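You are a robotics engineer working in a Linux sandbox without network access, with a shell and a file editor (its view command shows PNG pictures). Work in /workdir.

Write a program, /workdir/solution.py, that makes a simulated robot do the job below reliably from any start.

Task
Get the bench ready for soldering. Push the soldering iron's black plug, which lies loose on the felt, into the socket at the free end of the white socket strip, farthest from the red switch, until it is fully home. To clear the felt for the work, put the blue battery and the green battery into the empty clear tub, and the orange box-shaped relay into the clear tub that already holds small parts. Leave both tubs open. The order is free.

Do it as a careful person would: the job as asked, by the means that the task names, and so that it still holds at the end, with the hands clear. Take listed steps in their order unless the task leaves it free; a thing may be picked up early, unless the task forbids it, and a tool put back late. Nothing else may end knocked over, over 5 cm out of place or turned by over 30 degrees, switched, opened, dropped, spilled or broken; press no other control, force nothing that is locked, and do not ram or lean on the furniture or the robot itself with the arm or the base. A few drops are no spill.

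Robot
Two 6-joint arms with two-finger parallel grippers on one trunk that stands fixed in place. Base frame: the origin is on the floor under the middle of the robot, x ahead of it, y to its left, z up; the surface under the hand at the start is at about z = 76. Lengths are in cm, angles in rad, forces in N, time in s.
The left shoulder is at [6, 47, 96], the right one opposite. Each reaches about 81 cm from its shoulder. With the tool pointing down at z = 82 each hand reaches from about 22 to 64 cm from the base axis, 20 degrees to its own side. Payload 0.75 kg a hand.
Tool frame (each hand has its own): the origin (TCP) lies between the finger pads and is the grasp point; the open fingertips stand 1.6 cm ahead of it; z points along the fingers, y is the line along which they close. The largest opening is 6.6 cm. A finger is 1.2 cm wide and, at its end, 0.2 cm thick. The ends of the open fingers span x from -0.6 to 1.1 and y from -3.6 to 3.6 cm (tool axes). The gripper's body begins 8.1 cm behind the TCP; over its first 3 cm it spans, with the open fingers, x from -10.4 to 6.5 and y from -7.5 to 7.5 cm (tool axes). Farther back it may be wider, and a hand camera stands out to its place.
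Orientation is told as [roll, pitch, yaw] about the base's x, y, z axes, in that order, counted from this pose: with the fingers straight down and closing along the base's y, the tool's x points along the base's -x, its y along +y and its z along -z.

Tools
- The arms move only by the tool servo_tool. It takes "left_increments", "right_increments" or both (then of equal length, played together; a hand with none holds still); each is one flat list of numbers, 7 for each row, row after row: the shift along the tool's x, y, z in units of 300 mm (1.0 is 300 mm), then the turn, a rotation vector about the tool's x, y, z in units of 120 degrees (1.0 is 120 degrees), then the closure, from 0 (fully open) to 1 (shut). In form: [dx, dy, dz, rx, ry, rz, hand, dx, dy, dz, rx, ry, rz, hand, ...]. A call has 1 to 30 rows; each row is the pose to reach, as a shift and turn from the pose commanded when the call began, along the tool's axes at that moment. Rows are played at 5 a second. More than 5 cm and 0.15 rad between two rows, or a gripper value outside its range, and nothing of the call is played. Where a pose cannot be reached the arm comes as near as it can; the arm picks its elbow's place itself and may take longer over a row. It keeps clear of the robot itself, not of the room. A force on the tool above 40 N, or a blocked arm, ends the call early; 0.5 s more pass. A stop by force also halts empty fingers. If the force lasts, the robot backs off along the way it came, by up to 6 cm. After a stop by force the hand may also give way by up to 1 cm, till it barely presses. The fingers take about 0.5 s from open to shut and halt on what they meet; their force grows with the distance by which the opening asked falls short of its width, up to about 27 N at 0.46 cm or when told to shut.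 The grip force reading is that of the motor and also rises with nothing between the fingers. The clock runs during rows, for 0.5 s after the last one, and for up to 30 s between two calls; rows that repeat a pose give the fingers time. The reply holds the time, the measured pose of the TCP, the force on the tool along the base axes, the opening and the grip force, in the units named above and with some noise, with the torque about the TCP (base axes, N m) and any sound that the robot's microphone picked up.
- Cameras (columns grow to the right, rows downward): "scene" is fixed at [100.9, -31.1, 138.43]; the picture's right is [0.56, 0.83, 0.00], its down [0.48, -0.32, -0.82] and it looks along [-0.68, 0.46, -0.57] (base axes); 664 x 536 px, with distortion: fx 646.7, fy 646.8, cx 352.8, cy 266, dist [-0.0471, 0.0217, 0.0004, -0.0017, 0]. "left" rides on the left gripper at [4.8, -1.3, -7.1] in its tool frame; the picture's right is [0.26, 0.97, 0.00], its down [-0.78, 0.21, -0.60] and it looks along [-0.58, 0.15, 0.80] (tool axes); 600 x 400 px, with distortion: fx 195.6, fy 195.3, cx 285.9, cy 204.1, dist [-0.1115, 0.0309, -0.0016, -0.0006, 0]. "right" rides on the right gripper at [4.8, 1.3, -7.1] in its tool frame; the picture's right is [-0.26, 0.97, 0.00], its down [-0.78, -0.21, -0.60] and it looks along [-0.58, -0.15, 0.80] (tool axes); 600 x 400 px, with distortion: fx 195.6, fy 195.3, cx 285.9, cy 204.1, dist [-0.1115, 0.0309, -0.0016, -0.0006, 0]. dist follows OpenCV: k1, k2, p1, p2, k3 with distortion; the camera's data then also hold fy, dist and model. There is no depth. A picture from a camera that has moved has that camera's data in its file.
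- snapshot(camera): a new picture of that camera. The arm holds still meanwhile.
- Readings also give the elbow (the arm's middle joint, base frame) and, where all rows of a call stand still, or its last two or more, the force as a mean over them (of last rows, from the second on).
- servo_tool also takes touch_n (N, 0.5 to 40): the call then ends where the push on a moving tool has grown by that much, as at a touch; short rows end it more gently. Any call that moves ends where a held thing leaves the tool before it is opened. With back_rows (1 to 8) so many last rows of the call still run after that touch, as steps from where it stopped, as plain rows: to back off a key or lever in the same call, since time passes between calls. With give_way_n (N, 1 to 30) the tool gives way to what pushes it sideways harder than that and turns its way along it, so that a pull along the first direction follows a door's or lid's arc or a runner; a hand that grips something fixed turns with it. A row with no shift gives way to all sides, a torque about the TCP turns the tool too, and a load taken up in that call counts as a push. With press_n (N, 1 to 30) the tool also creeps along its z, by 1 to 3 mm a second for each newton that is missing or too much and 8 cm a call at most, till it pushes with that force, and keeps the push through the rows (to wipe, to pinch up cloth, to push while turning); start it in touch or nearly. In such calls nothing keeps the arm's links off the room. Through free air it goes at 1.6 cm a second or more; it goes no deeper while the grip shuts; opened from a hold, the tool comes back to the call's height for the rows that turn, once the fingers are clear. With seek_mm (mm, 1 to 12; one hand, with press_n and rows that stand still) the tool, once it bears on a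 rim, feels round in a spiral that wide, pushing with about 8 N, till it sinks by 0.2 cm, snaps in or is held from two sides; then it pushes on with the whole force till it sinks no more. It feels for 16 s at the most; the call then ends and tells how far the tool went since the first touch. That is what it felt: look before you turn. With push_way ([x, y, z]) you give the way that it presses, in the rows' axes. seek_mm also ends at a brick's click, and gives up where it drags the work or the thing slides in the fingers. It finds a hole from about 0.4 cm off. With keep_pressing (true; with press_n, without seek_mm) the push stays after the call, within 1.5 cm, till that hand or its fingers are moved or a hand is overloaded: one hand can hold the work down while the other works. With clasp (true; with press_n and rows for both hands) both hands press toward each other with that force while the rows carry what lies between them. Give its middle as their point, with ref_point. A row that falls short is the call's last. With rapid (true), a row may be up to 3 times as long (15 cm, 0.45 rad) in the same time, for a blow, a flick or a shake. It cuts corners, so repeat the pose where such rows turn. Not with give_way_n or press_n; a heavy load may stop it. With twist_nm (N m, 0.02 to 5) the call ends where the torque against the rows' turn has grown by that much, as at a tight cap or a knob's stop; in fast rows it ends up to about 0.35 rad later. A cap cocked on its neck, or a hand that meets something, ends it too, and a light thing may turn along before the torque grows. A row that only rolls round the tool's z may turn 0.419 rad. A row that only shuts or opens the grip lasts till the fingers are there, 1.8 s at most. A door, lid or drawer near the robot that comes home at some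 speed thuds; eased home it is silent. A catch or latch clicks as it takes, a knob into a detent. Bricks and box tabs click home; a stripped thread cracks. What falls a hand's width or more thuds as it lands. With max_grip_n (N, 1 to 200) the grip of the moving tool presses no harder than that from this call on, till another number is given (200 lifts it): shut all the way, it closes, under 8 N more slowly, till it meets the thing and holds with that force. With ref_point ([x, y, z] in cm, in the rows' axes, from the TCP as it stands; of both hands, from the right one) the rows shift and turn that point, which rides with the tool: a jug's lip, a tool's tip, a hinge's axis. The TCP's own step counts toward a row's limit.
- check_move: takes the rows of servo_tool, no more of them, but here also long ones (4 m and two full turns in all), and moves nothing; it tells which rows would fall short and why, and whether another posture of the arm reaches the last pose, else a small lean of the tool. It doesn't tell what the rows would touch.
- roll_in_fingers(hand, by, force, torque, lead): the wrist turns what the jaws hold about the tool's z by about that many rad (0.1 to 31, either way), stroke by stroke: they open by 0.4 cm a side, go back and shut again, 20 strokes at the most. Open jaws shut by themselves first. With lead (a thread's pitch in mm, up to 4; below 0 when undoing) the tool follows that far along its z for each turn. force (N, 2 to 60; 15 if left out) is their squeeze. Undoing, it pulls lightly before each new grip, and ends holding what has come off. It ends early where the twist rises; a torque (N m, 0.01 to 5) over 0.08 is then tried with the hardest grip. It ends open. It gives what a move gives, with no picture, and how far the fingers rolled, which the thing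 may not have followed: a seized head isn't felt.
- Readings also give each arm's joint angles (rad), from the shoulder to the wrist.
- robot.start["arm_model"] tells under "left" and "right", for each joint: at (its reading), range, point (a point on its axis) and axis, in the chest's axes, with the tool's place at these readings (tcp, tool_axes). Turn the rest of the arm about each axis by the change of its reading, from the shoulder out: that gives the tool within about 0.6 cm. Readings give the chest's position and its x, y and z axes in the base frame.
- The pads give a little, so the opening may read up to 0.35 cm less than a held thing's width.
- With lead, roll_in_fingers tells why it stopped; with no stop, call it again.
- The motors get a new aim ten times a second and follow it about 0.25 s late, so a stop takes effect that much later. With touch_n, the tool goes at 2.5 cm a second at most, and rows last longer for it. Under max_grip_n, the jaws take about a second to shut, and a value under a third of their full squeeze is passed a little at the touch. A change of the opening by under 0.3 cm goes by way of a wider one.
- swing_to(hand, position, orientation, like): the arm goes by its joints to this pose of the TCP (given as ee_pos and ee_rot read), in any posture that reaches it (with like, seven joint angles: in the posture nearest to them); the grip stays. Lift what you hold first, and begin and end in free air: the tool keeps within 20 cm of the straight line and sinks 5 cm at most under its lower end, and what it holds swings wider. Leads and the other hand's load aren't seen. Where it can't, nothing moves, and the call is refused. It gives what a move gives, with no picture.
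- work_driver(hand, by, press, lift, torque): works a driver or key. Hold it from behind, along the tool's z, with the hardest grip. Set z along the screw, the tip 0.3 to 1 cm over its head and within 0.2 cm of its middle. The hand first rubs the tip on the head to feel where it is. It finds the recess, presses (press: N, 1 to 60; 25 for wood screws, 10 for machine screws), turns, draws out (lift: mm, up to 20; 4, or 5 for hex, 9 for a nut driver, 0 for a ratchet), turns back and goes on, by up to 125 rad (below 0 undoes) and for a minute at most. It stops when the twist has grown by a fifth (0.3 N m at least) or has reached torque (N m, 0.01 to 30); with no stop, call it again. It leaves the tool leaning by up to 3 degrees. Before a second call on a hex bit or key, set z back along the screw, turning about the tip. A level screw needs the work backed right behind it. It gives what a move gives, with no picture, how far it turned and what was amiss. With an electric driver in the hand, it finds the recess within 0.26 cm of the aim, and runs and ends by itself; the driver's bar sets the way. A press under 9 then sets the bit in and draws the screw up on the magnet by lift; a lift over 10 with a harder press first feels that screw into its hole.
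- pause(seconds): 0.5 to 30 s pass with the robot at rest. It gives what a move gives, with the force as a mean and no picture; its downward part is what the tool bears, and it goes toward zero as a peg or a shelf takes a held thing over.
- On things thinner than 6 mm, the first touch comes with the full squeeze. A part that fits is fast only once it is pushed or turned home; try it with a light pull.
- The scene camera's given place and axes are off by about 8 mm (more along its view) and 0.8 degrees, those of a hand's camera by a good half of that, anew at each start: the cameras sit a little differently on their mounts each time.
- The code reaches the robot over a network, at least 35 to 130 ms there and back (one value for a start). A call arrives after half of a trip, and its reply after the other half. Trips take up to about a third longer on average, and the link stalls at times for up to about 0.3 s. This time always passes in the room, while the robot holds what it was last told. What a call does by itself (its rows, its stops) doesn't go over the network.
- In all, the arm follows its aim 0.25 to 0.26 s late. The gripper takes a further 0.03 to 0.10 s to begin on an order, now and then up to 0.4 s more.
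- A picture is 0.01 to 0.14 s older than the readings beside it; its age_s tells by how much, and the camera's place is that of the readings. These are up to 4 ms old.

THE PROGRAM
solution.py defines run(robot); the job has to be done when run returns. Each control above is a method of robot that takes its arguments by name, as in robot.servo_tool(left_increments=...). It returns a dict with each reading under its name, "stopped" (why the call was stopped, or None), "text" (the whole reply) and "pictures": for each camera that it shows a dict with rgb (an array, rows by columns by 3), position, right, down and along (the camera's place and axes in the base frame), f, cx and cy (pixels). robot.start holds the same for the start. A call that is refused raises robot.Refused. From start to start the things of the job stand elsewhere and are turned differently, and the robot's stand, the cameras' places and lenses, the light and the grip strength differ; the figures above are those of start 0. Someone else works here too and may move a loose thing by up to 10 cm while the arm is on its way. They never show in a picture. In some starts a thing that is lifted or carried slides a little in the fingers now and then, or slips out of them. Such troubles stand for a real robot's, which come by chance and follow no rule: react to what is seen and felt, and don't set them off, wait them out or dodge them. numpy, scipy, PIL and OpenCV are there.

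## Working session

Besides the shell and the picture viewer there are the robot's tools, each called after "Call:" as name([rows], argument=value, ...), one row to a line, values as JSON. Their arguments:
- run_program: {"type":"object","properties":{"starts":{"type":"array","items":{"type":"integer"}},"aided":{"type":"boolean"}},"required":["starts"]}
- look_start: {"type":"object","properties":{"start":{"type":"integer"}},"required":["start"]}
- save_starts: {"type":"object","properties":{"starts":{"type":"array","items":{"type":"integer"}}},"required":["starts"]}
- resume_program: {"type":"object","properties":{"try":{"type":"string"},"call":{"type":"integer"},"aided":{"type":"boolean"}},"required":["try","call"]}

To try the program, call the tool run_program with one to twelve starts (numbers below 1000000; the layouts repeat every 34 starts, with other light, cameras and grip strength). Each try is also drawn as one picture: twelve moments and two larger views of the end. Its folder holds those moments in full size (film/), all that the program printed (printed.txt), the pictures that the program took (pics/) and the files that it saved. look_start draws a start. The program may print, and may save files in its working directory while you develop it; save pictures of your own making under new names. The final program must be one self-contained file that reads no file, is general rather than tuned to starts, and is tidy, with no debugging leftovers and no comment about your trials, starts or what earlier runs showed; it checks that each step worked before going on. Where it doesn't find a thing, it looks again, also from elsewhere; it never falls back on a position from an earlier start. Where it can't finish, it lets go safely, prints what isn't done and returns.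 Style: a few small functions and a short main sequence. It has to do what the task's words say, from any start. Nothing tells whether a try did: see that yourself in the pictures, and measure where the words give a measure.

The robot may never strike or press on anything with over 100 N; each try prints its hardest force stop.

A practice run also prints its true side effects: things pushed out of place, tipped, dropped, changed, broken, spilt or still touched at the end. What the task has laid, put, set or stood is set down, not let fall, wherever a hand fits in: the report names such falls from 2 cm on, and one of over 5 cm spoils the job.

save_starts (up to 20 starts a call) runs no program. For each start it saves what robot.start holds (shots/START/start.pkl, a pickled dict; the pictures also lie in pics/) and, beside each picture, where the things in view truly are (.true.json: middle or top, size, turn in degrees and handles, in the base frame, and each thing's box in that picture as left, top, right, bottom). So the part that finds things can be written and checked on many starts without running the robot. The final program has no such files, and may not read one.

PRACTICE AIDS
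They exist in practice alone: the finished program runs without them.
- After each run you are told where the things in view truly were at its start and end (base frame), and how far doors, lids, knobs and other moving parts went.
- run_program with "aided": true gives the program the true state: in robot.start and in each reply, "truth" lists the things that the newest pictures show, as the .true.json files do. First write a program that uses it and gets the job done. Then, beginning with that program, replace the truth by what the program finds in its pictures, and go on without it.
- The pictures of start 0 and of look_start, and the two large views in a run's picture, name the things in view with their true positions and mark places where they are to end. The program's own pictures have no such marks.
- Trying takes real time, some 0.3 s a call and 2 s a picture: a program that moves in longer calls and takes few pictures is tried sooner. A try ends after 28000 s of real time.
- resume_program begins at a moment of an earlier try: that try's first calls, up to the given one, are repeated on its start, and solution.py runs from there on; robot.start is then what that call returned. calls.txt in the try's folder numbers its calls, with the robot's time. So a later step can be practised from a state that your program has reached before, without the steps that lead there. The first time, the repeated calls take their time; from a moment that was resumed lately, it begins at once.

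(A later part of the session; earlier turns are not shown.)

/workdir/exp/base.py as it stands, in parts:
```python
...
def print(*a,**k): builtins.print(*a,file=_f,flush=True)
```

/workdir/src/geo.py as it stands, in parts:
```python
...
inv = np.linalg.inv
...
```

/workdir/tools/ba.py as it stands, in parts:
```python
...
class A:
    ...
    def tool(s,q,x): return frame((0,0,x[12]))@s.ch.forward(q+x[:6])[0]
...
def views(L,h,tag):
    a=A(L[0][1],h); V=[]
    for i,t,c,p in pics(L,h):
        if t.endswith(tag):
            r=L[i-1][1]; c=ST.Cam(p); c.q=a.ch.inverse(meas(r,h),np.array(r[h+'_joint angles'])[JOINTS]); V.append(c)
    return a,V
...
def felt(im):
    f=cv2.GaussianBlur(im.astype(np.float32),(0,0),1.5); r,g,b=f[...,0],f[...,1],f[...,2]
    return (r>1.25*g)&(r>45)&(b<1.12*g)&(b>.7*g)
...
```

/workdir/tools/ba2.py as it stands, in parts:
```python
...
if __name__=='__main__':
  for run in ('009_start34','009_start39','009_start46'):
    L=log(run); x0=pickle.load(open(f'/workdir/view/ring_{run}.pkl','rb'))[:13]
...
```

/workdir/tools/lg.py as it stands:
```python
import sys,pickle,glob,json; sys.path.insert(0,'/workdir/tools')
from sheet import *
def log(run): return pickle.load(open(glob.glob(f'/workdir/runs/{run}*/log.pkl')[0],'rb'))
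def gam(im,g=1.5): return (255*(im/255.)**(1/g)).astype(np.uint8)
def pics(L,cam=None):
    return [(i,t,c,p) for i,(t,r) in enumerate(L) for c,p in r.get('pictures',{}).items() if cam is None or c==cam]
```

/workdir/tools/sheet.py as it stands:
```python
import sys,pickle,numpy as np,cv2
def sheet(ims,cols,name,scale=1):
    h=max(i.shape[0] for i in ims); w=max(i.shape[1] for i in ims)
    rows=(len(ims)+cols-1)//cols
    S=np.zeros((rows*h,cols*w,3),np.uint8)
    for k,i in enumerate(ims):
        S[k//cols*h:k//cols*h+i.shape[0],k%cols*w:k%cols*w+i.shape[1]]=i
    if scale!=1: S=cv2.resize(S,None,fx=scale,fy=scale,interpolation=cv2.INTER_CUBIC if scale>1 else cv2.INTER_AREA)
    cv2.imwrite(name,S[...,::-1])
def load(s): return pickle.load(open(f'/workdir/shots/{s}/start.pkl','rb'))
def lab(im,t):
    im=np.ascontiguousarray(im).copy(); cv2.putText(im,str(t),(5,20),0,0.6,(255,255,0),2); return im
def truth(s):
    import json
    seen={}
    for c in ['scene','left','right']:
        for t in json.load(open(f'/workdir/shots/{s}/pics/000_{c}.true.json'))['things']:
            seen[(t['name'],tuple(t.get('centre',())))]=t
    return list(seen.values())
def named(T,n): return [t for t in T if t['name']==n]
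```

View /workdir/view/a.png

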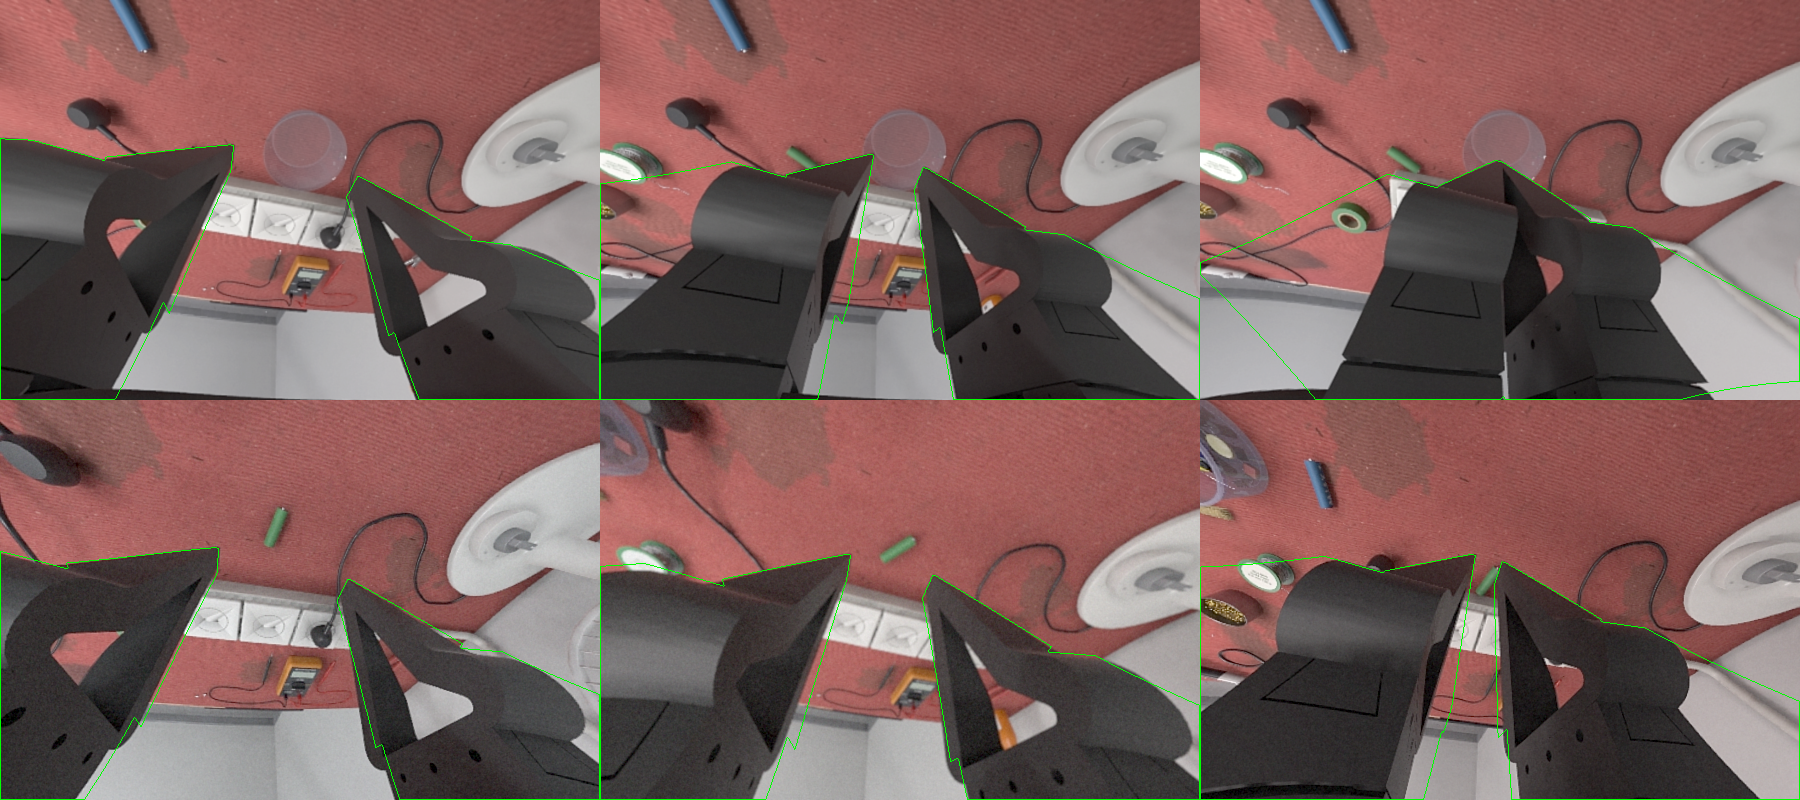

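```bash
cd /workdir
python - <<'E'
import sys; sys.path.insert(0,'tools')
from lg import *
ims=[]
for run in ('007_start19','004_start7'):
    L=log(run); P=pics(L,'left'); print([(k,t[10:]) for k,(i,t,c,p) in enumerate(P)])
    for k in ([1,2,3,4,5] if run[2]=='7' else [2,3,4]):
        if k<len(P): ims.append(lab(cv2.resize(gam(P[k][3]['rgb'][60:260,190:400]),None,fx=2.2,fy=2.2,interpolation=cv2.INTER_CUBIC),P[k][1][10:]))
sheet(ims,4,'view/a.png')
E
```

```text
[(0, ''), (1, ''), (2, ''), (3, ''), (4, ''), (5, ''), (6, ''), (7, ''), (8, '')]
[(0, ''), (1, ''), (2, ''), (3, ''), (4, ''), (5, ''), (6, ''), (7, ''), (8, ''), (9, ''), (10, ''), (11, ''), (12, '')]
```

View /workdir/view/a.png

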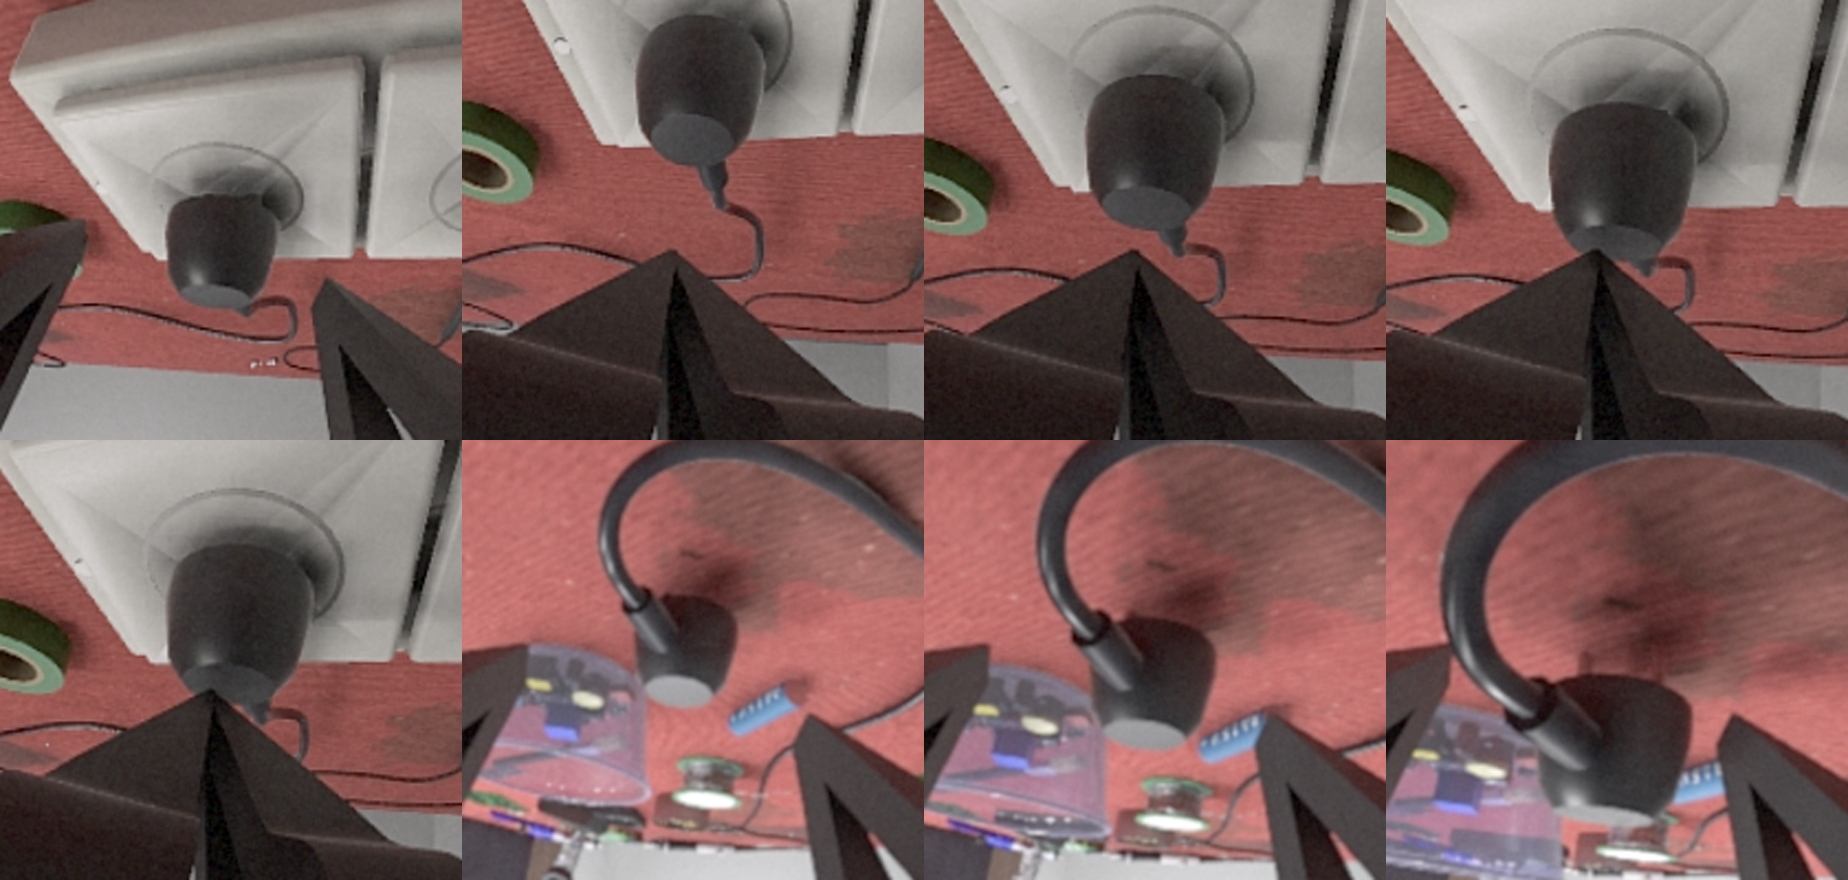

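```bash
cd /workdir; cp src/geo.py tools/geo.py; rm src/geo.py; cat > src/1_base.py <<'E'
"""Gets the bench ready for soldering: batteries and relay into their tubs, the plug into its socket.

Each arm first calibrates itself on the felt's pattern. All things are then found with the hand
cameras, and looked at again just before they are touched. Lengths are in cm, poses 4 x 4 matrices.
"""
import itertools
from collections import namedtuple

import cv2
import numpy as np
from numpy.linalg import inv, norm
from scipy import ndimage
from scipy.optimize import minimize
from scipy.spatial.transform import Rotation

FELT = 76.0             # height of the bench
TRAVEL = 89.0           # height at which the hands travel
OPEN = 6.6              # the grippers' largest opening
REACH = 56.5            # farthest the wrist goes from the shoulder


class Setback(Exception):
    """A step did not work; the chore may be tried again."""


# ---------------------------------------------------------------- geometry

def frame(position=(0, 0, 0), axes=np.eye(3)):
    pose = np.eye(4)
    pose[:3, :3], pose[:3, 3] = axes, position
    return pose


def turn(vector):
    return cv2.Rodrigues(np.asarray(vector, float))[0]


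def turn_of(pose):
    return Rotation.from_matrix(pose[:3, :3]).as_rotvec()


def nudge(six):
    """The pose given by a shift and a rotation vector."""
    return frame(six[:3], turn(six[3:6]))


def carry(pose, points):
    return np.asarray(points, float) @ pose[:3, :3].T + pose[:3, 3]


def heading(degrees):
    return turn([0, 0, np.radians(degrees)])


def bearing(vector):
    return np.degrees(np.arctan2(vector[1], vector[0]))


def wrap(degrees):
    return (degrees + 180) % 360 - 180


def raised(pose, height):
    return frame((0, 0, height)) @ pose


def pointing(azimuth, lean, sideways=0):
    """Tool axes with the fingers down, their tips leaning toward the azimuth (degrees)."""
    return heading(azimuth) @ turn([0, -np.radians(lean), 0]) @ turn([np.radians(sideways), 0, 0]) @ np.diag([-1, 1, -1])


def circle(radius, height=0.0, count=48):
    angles = np.arange(count) * 2 * np.pi / count
    return np.c_[radius * np.cos(angles), radius * np.sin(angles), np.full(count, height)]


def grid(low, high, height, step):
    x, y = np.meshgrid(np.arange(low[0], high[0], step), np.arange(low[1], high[1], step), indexing="ij")
    return np.stack([x, y, np.full_like(x, height)], -1)


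# ---------------------------------------------------------------- arms

class Chain:
    """An arm's kinematics."""
    JOINTS = [0, 1, 3, 4, 5, 6]

    def __init__(self, start, side):
        model = start["arm_model"][side]
        chest = frame(start["chest position"], np.array(start["chest axes"]).T)
        self.rest = np.array(model["at"])[self.JOINTS]
        self.limits = np.array(model["range"])[self.JOINTS]
        self.points = carry(chest, model["point"])[self.JOINTS]
        axes = (np.array(model["axis"]) @ chest[:3, :3].T)[self.JOINTS]
        self.axes = axes / norm(axes, axis=1, keepdims=True)
        self.tool = chest @ frame(model["tcp"], Rotation.from_matrix(np.array(model["tool_axes"]).T).as_matrix())
        self.shoulder = self.points[1]
        self.wrist = carry(inv(self.tool), self.points[4])

    def forward(self, angles):
        """The tool's pose and its Jacobian."""
        pose, joints = np.eye(4), []
        for point, axis, angle in zip(self.points, self.axes, angles - self.rest):
            joints.append((carry(pose, point), pose[:3, :3] @ axis))
            rotation = turn(axis * angle)
            pose = pose @ frame(point - rotation @ point, rotation)
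        pose = pose @ self.tool
        points, axes = np.array(joints).transpose(1, 0, 2)
        return pose, np.r_[np.cross(axes, pose[:3, 3] - points).T, axes.T]

    def inverse(self, goal, angles):
        for _ in range(25):
            pose, jacobian = self.forward(angles)
            miss = np.r_[goal[:3, 3] - pose[:3, 3], turn_of(goal @ inv(pose))]
            step = np.linalg.lstsq(jacobian, miss, rcond=None)[0]
            angles = angles + step * min(1, 0.4 / (abs(step).max() + 1e-12))
            if abs(step).max() < 1e-4:
                break
        return angles

    def stretch(self, pose):
        """From the shoulder to the wrist, with the tool at this pose."""
        return carry(pose, self.wrist) - self.shoulder


class Arm:
    """An arm that moves to true poses, allowing for its joints' offsets, sag and friction."""
    PLAY = np.radians([0.18, 1.1, 0.5, 0.12, 0.18, 0.18])
    SAG = np.radians([0, 1.3, 0.5, 0, 0, 0]) / 50

    def __init__(self, robot, side):
        self.robot, self.side, self.chain = robot, side, Chain(robot.start, side)
        self.outward = 1 if side == "left" else -1
        self.errors = np.zeros(13)          # six joint offsets, six of the camera's mount, the height
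        self.opening = OPEN
        self.read(robot.start)
        picture = robot.start["pictures"][side]
        axes = Rotation.from_matrix(np.array([picture[key] for key in ("right", "down", "along")]).T).as_matrix()
        self.mount = inv(self.pose) @ frame(picture["position"], axes)
        self.lens = Lens(picture)
        self.play, self.bias = np.zeros(6), np.zeros(6)
        self.command = self.angles + self.sag(self.angles)

    def read(self, reply):
        axes = Rotation.from_euler("xyz", reply[self.side + "_ee_rot"]).as_matrix() @ np.diag([-1, 1, -1])
        guess = np.array(reply[self.side + "_joint angles"])[Chain.JOINTS]
        self.angles = self.chain.inverse(frame(reply[self.side + "_ee_pos"], axes), guess)
        self.width = reply[self.side + "_width"]

    def tool_at(self, angles, errors):
        return raised(self.chain.forward(angles + errors[:6])[0], errors[12])

    def camera_at(self, angles, errors):
        return self.tool_at(angles, errors) @ self.mount @ nudge(errors[6:12])

    @property
    def pose(self):
        return self.tool_at(self.angles, self.errors)

    def angles_for(self, pose, near):
        return self.chain.inverse(raised(pose, -self.errors[12]), near + self.errors[:6]) - self.errors[:6]

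    def sag(self, angles):
        return self.SAG * self.chain.forward(angles)[1][2]

    def within_reach(self, pose, reach=REACH):
        """The pose, drawn toward the shoulder as far as needed."""
        stretch = self.chain.stretch(pose)
        return frame(stretch * min(0, reach / norm(stretch) - 1)) @ pose

    def send(self, commands):
        """Plays joint commands as rows of the tool."""
        for first in range(0, len(commands), 28):
            batch = commands[first:first + 28]
            back = inv(self.chain.forward(self.command)[0])
            steps = [back @ self.chain.forward(angles)[0] for angles in batch + batch[-1:]]
            rows = [[*step[:3, 3] / 30, *turn_of(step) / np.radians(120), 1 - self.opening / OPEN] for step in steps]
            reply = self.robot.servo_tool(**{self.side + "_increments": np.ravel(rows).tolist()})
            self.read(reply)
            self.command = self.angles if reply["stopped"] else batch[-1]
            if reply["stopped"]:
                raise Setback(f"the {self.side} arm was stopped: {reply['stopped']}")

    def move(self, goal, pace=2.0, touching=False):
        """Moves straight to the goal. In free air, what it misses by is allowed for from then on."""
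        start, angles, commands = self.pose, self.angles, []
        shift, rotation = goal[:3, 3] - start[:3, 3], turn_of(goal @ inv(start))
        count = int(max(norm(shift) / pace, norm(rotation) / 0.1)) + 1
        for part in np.arange(1, count + 1) / count:
            waypoint = frame(start[:3, 3] + shift * part, turn(rotation * part) @ start[:3, :3])
            previous, angles = angles, self.angles_for(self.within_reach(waypoint, REACH + 1.5), angles)
            self.play = np.clip(self.play + 5 * (angles - previous), -self.PLAY, self.PLAY)
            commands.append(angles + self.sag(angles) + self.play + self.bias)
        self.send(commands)
        if not touching:
            self.bias = np.clip(self.bias + angles - self.angles, -0.06, 0.06)

    def settle(self, goal, tolerance=0.15, tries=5):
        for _ in range(tries):
            self.move(goal)
            if norm(self.pose[:3, 3] - goal[:3, 3]) < tolerance:
                break

    def travel(self, goal):
        """Rises to travelling height, goes over to the goal and down to it."""
        goal = self.within_reach(goal)
        if self.pose[2, 3] < TRAVEL - 1.5:
            self.move(self.within_reach(raised(self.pose, TRAVEL - self.pose[2, 3])))
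        if goal[2, 3] < TRAVEL - 1:
            self.move(self.within_reach(raised(goal, TRAVEL - goal[2, 3])), pace=2.5)
        self.move(goal, pace=2.5)

    def grip(self, opening):
        self.opening = opening
        self.send([self.command] * 4)

    def look(self):
        return View(self, self.robot.snapshot(camera=self.side)["pictures"][self.side]["rgb"])

    def look_at(self, point, axes, distance):
        """Takes a picture with the point in the part that the fingers leave free."""
        distance = max(distance, (TRAVEL - 3 - point[2] + 3 * axes[2, 0]) / -axes[2, 2])
        self.travel(frame(point - distance * axes[:, 2] - 3 * axes[:, 0], axes))
        return self.look()

    def park(self):
        self.travel(frame((28, 37 * self.outward, 104), pointing(0, 0)))


# ---------------------------------------------------------------- pictures

class Lens:
    def __init__(self, picture):
        self.focal, self.centre = np.array([picture["f"], picture["fy"]]), np.array([picture["cx"], picture["cy"]])
        self.distortion = np.array(picture["dist"], float)
        matrix = np.r_[np.c_[np.diag(self.focal), self.centre], [[0, 0, 1]]]
        pixels = grid((0, 0), picture["rgb"].shape, 0, 1.0)[..., 1::-1]
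        slopes = cv2.undistortPointsIter(pixels.reshape(-1, 1, 2), matrix, self.distortion, None, None, (3, 30, 1e-4))
        self.slopes = slopes.reshape(pixels.shape).astype(np.float32)

    def pixels(self, points):
        """Pixels of points given in the camera's frame; far outside for points out of its sight."""
        ahead = points[..., 2] > 0.4 * norm(points, axis=-1)
        x, y = (points[..., k] / np.where(ahead, points[..., 2], 1e9) for k in (0, 1))
        k1, k2, p1, p2, k3 = self.distortion
        square = x * x + y * y
        gain = 1 + square * (k1 + square * (k2 + square * k3))
        bent = np.stack([x * gain + 2 * p1 * x * y + p2 * (square + 2 * x * x),
                         y * gain + 2 * p2 * x * y + p1 * (square + 2 * y * y)], -1)
        return np.where(ahead[..., None], bent * self.focal + self.centre, -99)

    def covered_by(self, points):
        """The pixels covered by the convex hull of points given in the camera's frame."""
        corners = cv2.convexHull((points[:, :2] / np.maximum(points[:, 2:], 0.2)).astype(np.float32))[:, 0]
        covered = np.ones(self.slopes.shape[:2], bool)
        for corner, edge in zip(corners, np.roll(corners, -1, 0) - corners):
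            covered &= (self.slopes[..., 0] - corner[0]) * edge[1] <= (self.slopes[..., 1] - corner[1]) * edge[0]
        return covered


FINGER_PARTS = (    # corners of two convex parts of a finger; tool axes, y from the pad's face
    [(0.86, 0, 1.6), (-0.6, 0, 1.6), (0.86, 0.2, 1.6), (-0.6, 0.2, 1.6),
     (0.4, 0, -5.5), (-1.2, 0, -5.5), (2.03, 2.18, -3.5), (-1.1, 2.18, -3.5)],
    [(2.3, 0.3, -4.1), (-1.2, 0.3, -4.1), (2.3, 3.3, -3.8), (-2.3, 3.3, -3.8),
     (3.3, 0.3, -6.9), (-1.2, 0.3, -7.5), (3.3, 3.3, -6.9), (-2.3, 3.3, -7.5)])


def colour_layers(rgb):
    """What each pixel may show, as pictures by name."""
    smooth = cv2.GaussianBlur(rgb.astype(np.float32), (0, 0), 0.8)
    red, green, blue = smooth.transpose(2, 0, 1)
    hue, saturation, value = cv2.cvtColor(smooth, cv2.COLOR_RGB2HSV).transpose(2, 0, 1)
    reddish = (abs(wrap(hue)) < 16) & (saturation > 0.33) & (value > 35)
    level = np.median(value[reddish]) if reddish.any() else 140
    return {"felt": reddish & (value > 0.3 * level),
            "blue": (abs(hue - 212) < 25) & (saturation > 0.3) & (value > 0.15 * level),
            "green": (abs(hue - 115) < 45) & (saturation > 0.25) & (value > 0.15 * level),
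            "orange": (abs(hue - 38) < 19) & (saturation > 0.15) & (value > 0.55 * level),
            "dark": (value < 0.6 * level) & (red - green < 0.16 * level),
            "white": (saturation < 0.25) & (value > 0.7 * level),
            "veil": (blue + 5) / (red + 5),
            "light": np.log(red + 10),
            "red": rgb[..., 0] / level}


class View:
    """A hand camera's picture, with the joint angles at which it was taken."""

    def __init__(self, arm, rgb):
        self.arm, self.angles, self.rgb = arm, arm.angles, rgb
        self.pose = arm.camera_at(self.angles, arm.errors)
        self.tool = arm.pose
        to_camera = inv(self.pose) @ self.tool
        hidden = np.zeros(rgb.shape[:2], bool)
        for part, side in itertools.product(FINGER_PARTS, (1, -1)):
            hidden |= arm.lens.covered_by(carry(to_camera, np.add(part, (0, arm.width / 2, 0)) * (1, side, 1)))
        hidden = ndimage.binary_dilation(hidden, iterations=3)
        self.layers = {name: np.where(hidden, np.nan, layer).astype(np.float32)
                       for name, layer in colour_layers(rgb).items()}

    def pixels(self, points):
        return self.arm.lens.pixels(carry(inv(self.pose), points))

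    def at_pixels(self, layer, pixels):
        return ndimage.map_coordinates(self.layers[layer], [pixels[..., 1], pixels[..., 0]], order=1, cval=np.nan)

    def at(self, layer, points):
        """The layer's values at these points of the room; nan where they are not seen."""
        return self.at_pixels(layer, self.pixels(points))


def seen_mean(values, axis=None, least=1):
    count = np.isfinite(values).sum(axis)
    return np.where(count >= least, np.nansum(values, axis) / np.maximum(count, 1), np.nan)


def votes(views, layer, points):
    """The layer's mean at these points over the views that see them."""
    return seen_mean(np.array([view.at(layer, points) for view in views]), 0)


# ---------------------------------------------------------------- calibration

SURVEY = (  # the point looked at (y toward the arm's own side), distance, azimuth, lean
    ((34, 22), 24, 0, -5), ((48, 24), 26, 0, 5), ((60, 28), 24, 0, 25), ((60, 10), 22, -30, 30),
    ((48, 0), 24, -35, 18), ((36, 4), 22, -30, 8), ((45, 5), 15, -75, 30), ((43, 8), 13, -110, 10),
    ((42, 10), 14, -50, 0), ((45, 8), 13, -20, 30), ((43, 12), 14, 55, 20))
USUAL_ERRORS = np.array([0.02, 0.015, 0.015, 0.04, 0.03, 0.03] + [0.3] * 3 + [0.008] * 3 + [0.15])


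def survey(arm):
    """Pictures of the arm's half of the bench, from many postures."""
    middle = 0 if arm.side == "left" else -8
    return [arm.look_at(np.array([x, middle + y * arm.outward, FELT]), pointing(azimuth * arm.outward, lean), distance)
            for (x, y), distance, azimuth, lean in SURVEY]


def felt_pattern(view, points):
    """The felt's stains and specks at a grid of points, and where plain felt is seen."""
    plain = (view.at("felt", points) > 0.99).astype(np.uint8)
    plain = cv2.erode(plain, np.ones((5, 5))).astype(np.float32)
    light = np.nan_to_num(view.at("light", points)) * plain
    fine, coarse = (cv2.GaussianBlur(light, (0, 0), blur) / (cv2.GaussianBlur(plain, (0, 0), blur) + 1e-6) for blur in (1, 5))
    return np.clip(fine - coarse, -0.08, 0.08) * plain, plain


def peak_of(scores):
    """Where a map of correlations has a distinct peak, from its middle; else None."""
    row, column = np.unravel_index(scores.argmax(), scores.shape)
    if scores[row, column] < 0.6 or min(row, column) == 0 or max(row, column) == len(scores) - 1:
        return None
    (a, b, c), (d, e, f), (g, h, i) = scores[row - 1:row + 2, column - 1:column + 2]
    bend = np.array([[b + h - 2 * e, (a + i - c - g) / 4], [(a + i - c - g) / 4, d + f - 2 * e]])
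    if np.linalg.eigvalsh(bend)[1] > -0.02:
        return None
    return np.array([row, column]) - len(scores) // 2 - np.linalg.solve(bend, [(h - b) / 2, (f - d) / 2])


def match_felt(views, step, search, half=14):
    """Spots of the felt seen in two views: the views' numbers, and the ray of each."""
    middle = np.mean([view.pose[:2, 3] for view in views], 0)
    points, margin = grid(middle - (16, 34), middle + (32, 34), FELT, step), half + search
    patterns = [felt_pattern(view, points) for view in views]
    usable = [np.pad(cv2.blur(plain, (2 * half, 2 * half)) * plain > 0.7, margin) for _, plain in patterns]
    patterns = [np.pad(pattern, margin) for pattern, _ in patterns]
    pairs, rays = [], []
    for i, j in itertools.combinations(range(len(views)), 2):
        spots = cv2.goodFeaturesToTrack(patterns[i], 40, 0.02, 11, mask=np.uint8(usable[i] & usable[j]), blockSize=9)
        for column, row in [] if spots is None else spots[:, 0].astype(int):
            patch, around = (patterns[k][row - size:row + size + 1, column - size:column + size + 1]
                             for k, size in ((i, half), (j, margin)))
            shift = peak_of(cv2.matchTemplate(around, patch, cv2.TM_CCOEFF_NORMED))
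            if shift is not None:
                spot = points[row - margin, column - margin]
                pairs.append((i, j))
                rays.append((carry(inv(views[i].pose), spot), carry(inv(views[j].pose), spot + [*shift * step, 0])))
    return np.array(pairs), np.array(rays)


def robust_fit(misses, values, usual, rounds=10):
    """Brings the misses (in units of their noise) near zero, with values of about the usual size."""
    for number in range(rounds):
        miss = misses(values)
        slopes = np.array([misses(values + change) - miss for change in np.diag(usual) * 1e-3]).T * 1e3
        weights = 1 / (1 + (miss / max(1, 4 - number / 2)) ** 2)
        values = values - usual * np.linalg.solve(slopes.T * weights @ slopes + np.eye(len(usual)),
                                                  slopes.T * weights @ miss + values / usual)
    return values, misses(values)


def calibrate(arm, views):
    """Finds the arm's errors, as those with which all views agree about the felt."""
    for step, search, noise in ((0.3, 22, 0.8), (0.2, 8, 0.25), (0.12, 4, 0.08)):
        pairs, rays = match_felt(views, step, search)
        if len(pairs) < 60:
            raise Setback("too little of the felt's pattern is seen")

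        def misses(errors):
            poses = np.array([arm.camera_at(view.angles, errors) for view in views])[pairs]
            along = np.einsum("nkij,nkj->nki", poses[..., :3, :3], rays)
            spots = poses[..., :2, 3] + along[..., :2] * (FELT - poses[..., 2:3, 3]) / along[..., 2:]
            return (spots[:, 0] - spots[:, 1]).ravel() / noise

        arm.errors, miss = robust_fit(misses, arm.errors, USUAL_ERRORS)
        for view in views:
            view.pose = arm.camera_at(view.angles, arm.errors)
    if np.median(abs(miss)) > 1:
        raise Setback(f"the {arm.side} arm's pictures do not agree")
E
cat > tools/dev.py <<'E'
"""offline helpers: load src parts, rebuild arms/views from logs"""
import sys,glob,time,os; sys.path[:0]=['/workdir/tools']
from lg import log,pics,gam,sheet,lab,named,load,truth,pickle
for f in sorted(glob.glob('/workdir/src/[0-8]*.py')): exec(compile(open(f).read(),f,'exec'))
np.set_printoptions(precision=2,suppress=True,linewidth=190)
class Fake:
    def __init__(s,st): s.start=st
def rebuild(L,h,tag=None,errors=None):
    a=Arm(Fake(L[0][1]),h); V=[]
    if errors is not None: a.errors=errors
    for k,(t,r) in enumerate(L[1:],1):
        if h+'_ee_pos' in r: a.read(r)
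        if h in r.get('pictures',{}) and (tag is None or t.endswith(tag)):
            v=View(a,r['pictures'][h]['rgb']); v.truth=r.get('truth'); v.k=k; V.append(v)
    return a,V
def tr(T,n): return [np.array(t['centre']+[t['yaw']]) for t in T if t['name']==n]
E
cat > /tmp/t.py <<'E'
exec(open('/workdir/tools/dev.py').read())
ims=[]
for run in ('009_start34','009_start39','009_start46'):
  L=log(run)
  for h in ('left','right'):
    t=time.time(); a,V=rebuild(L,h,'survey'); V=[V[k] for k in (0,2,4,5,3,1,6,7,9,10,12)]; t1=time.time(); calibrate(a,V); print(h,t1-t,time.time()-t1,np.degrees(a.errors[:6]),a.errors[6:9],np.degrees(a.errors[9:12]),a.errors[12])
    pickle.dump(a.errors,open(f'/workdir/view/err_{run}_{h}.pkl','wb'))
    if run=='009_start46' or h=='left' and run=='009_start34':
      G=lambda z:grid((26,-50),(80,45),z,.2)
      im=np.nan_to_num(np.stack([votes(V,'orange',G(77)),votes(V,'green',G(76.7)),votes(V,'blue',G(76.7))],-1))*255
      im2=np.nan_to_num(np.stack([votes(V,'dark',G(78.8)),votes(V,'white',G(80)),votes(V,'white',G(80))],-1))*255
      im3=np.nan_to_num(np.clip(votes(V,'veil',G(81.4))-.3,0,.5))[...,None].repeat(3,2)*500
      ims+=[im,im2,im3]
sheet([i.astype(np.uint8) for i in ims],3,'/workdir/view/a.png',1.3)
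E
python /tmp/t.py
```

```text
left 0.5927269458770752 3.173971652984619 [ 0.19 -0.2   0.05  0.28 -1.35  1.29] [ 0.25  0.08 -0.55] [ 0.11 -0.02 -0.19] -0.12247827891441405
right 0.5039653778076172 3.0885837078094482 [ 0.35  0.05 -0.7   0.2  -2.    0.67] [ 0.07 -0.09 -0.73] [0.12 0.13 0.14] -0.36725432973536026
left 0.39358043670654297 3.3135299682617188 [-0.07  0.15 -0.3   2.44  1.12  1.6 ] [0.24 0.28 0.27] [ 0.21  0.22 -0.04] 0.011164646000215873
right 0.37651991844177246 3.1277828216552734 [ 0.45  0.32 -0.66 -0.56  1.09  0.57] [-0.28  0.47  0.47] [ 0.2  -0.23 -0.05] -0.0836423319626277
left 0.4059875011444092 3.1070258617401123 [-0.03  0.56 -0.52 -0.48  1.5   2.82] [-0.13 -0.68 -0.08] [-0.52  0.35  0.05] 0.23834216058150712
right 0.39682912826538086 2.897095203399658 [ 0.05  0.35 -0.06  3.98 -1.32  4.23] [-0.16 -0.17  0.48] [-0.1  -0.13  0.31] 0.2539100550528378
```

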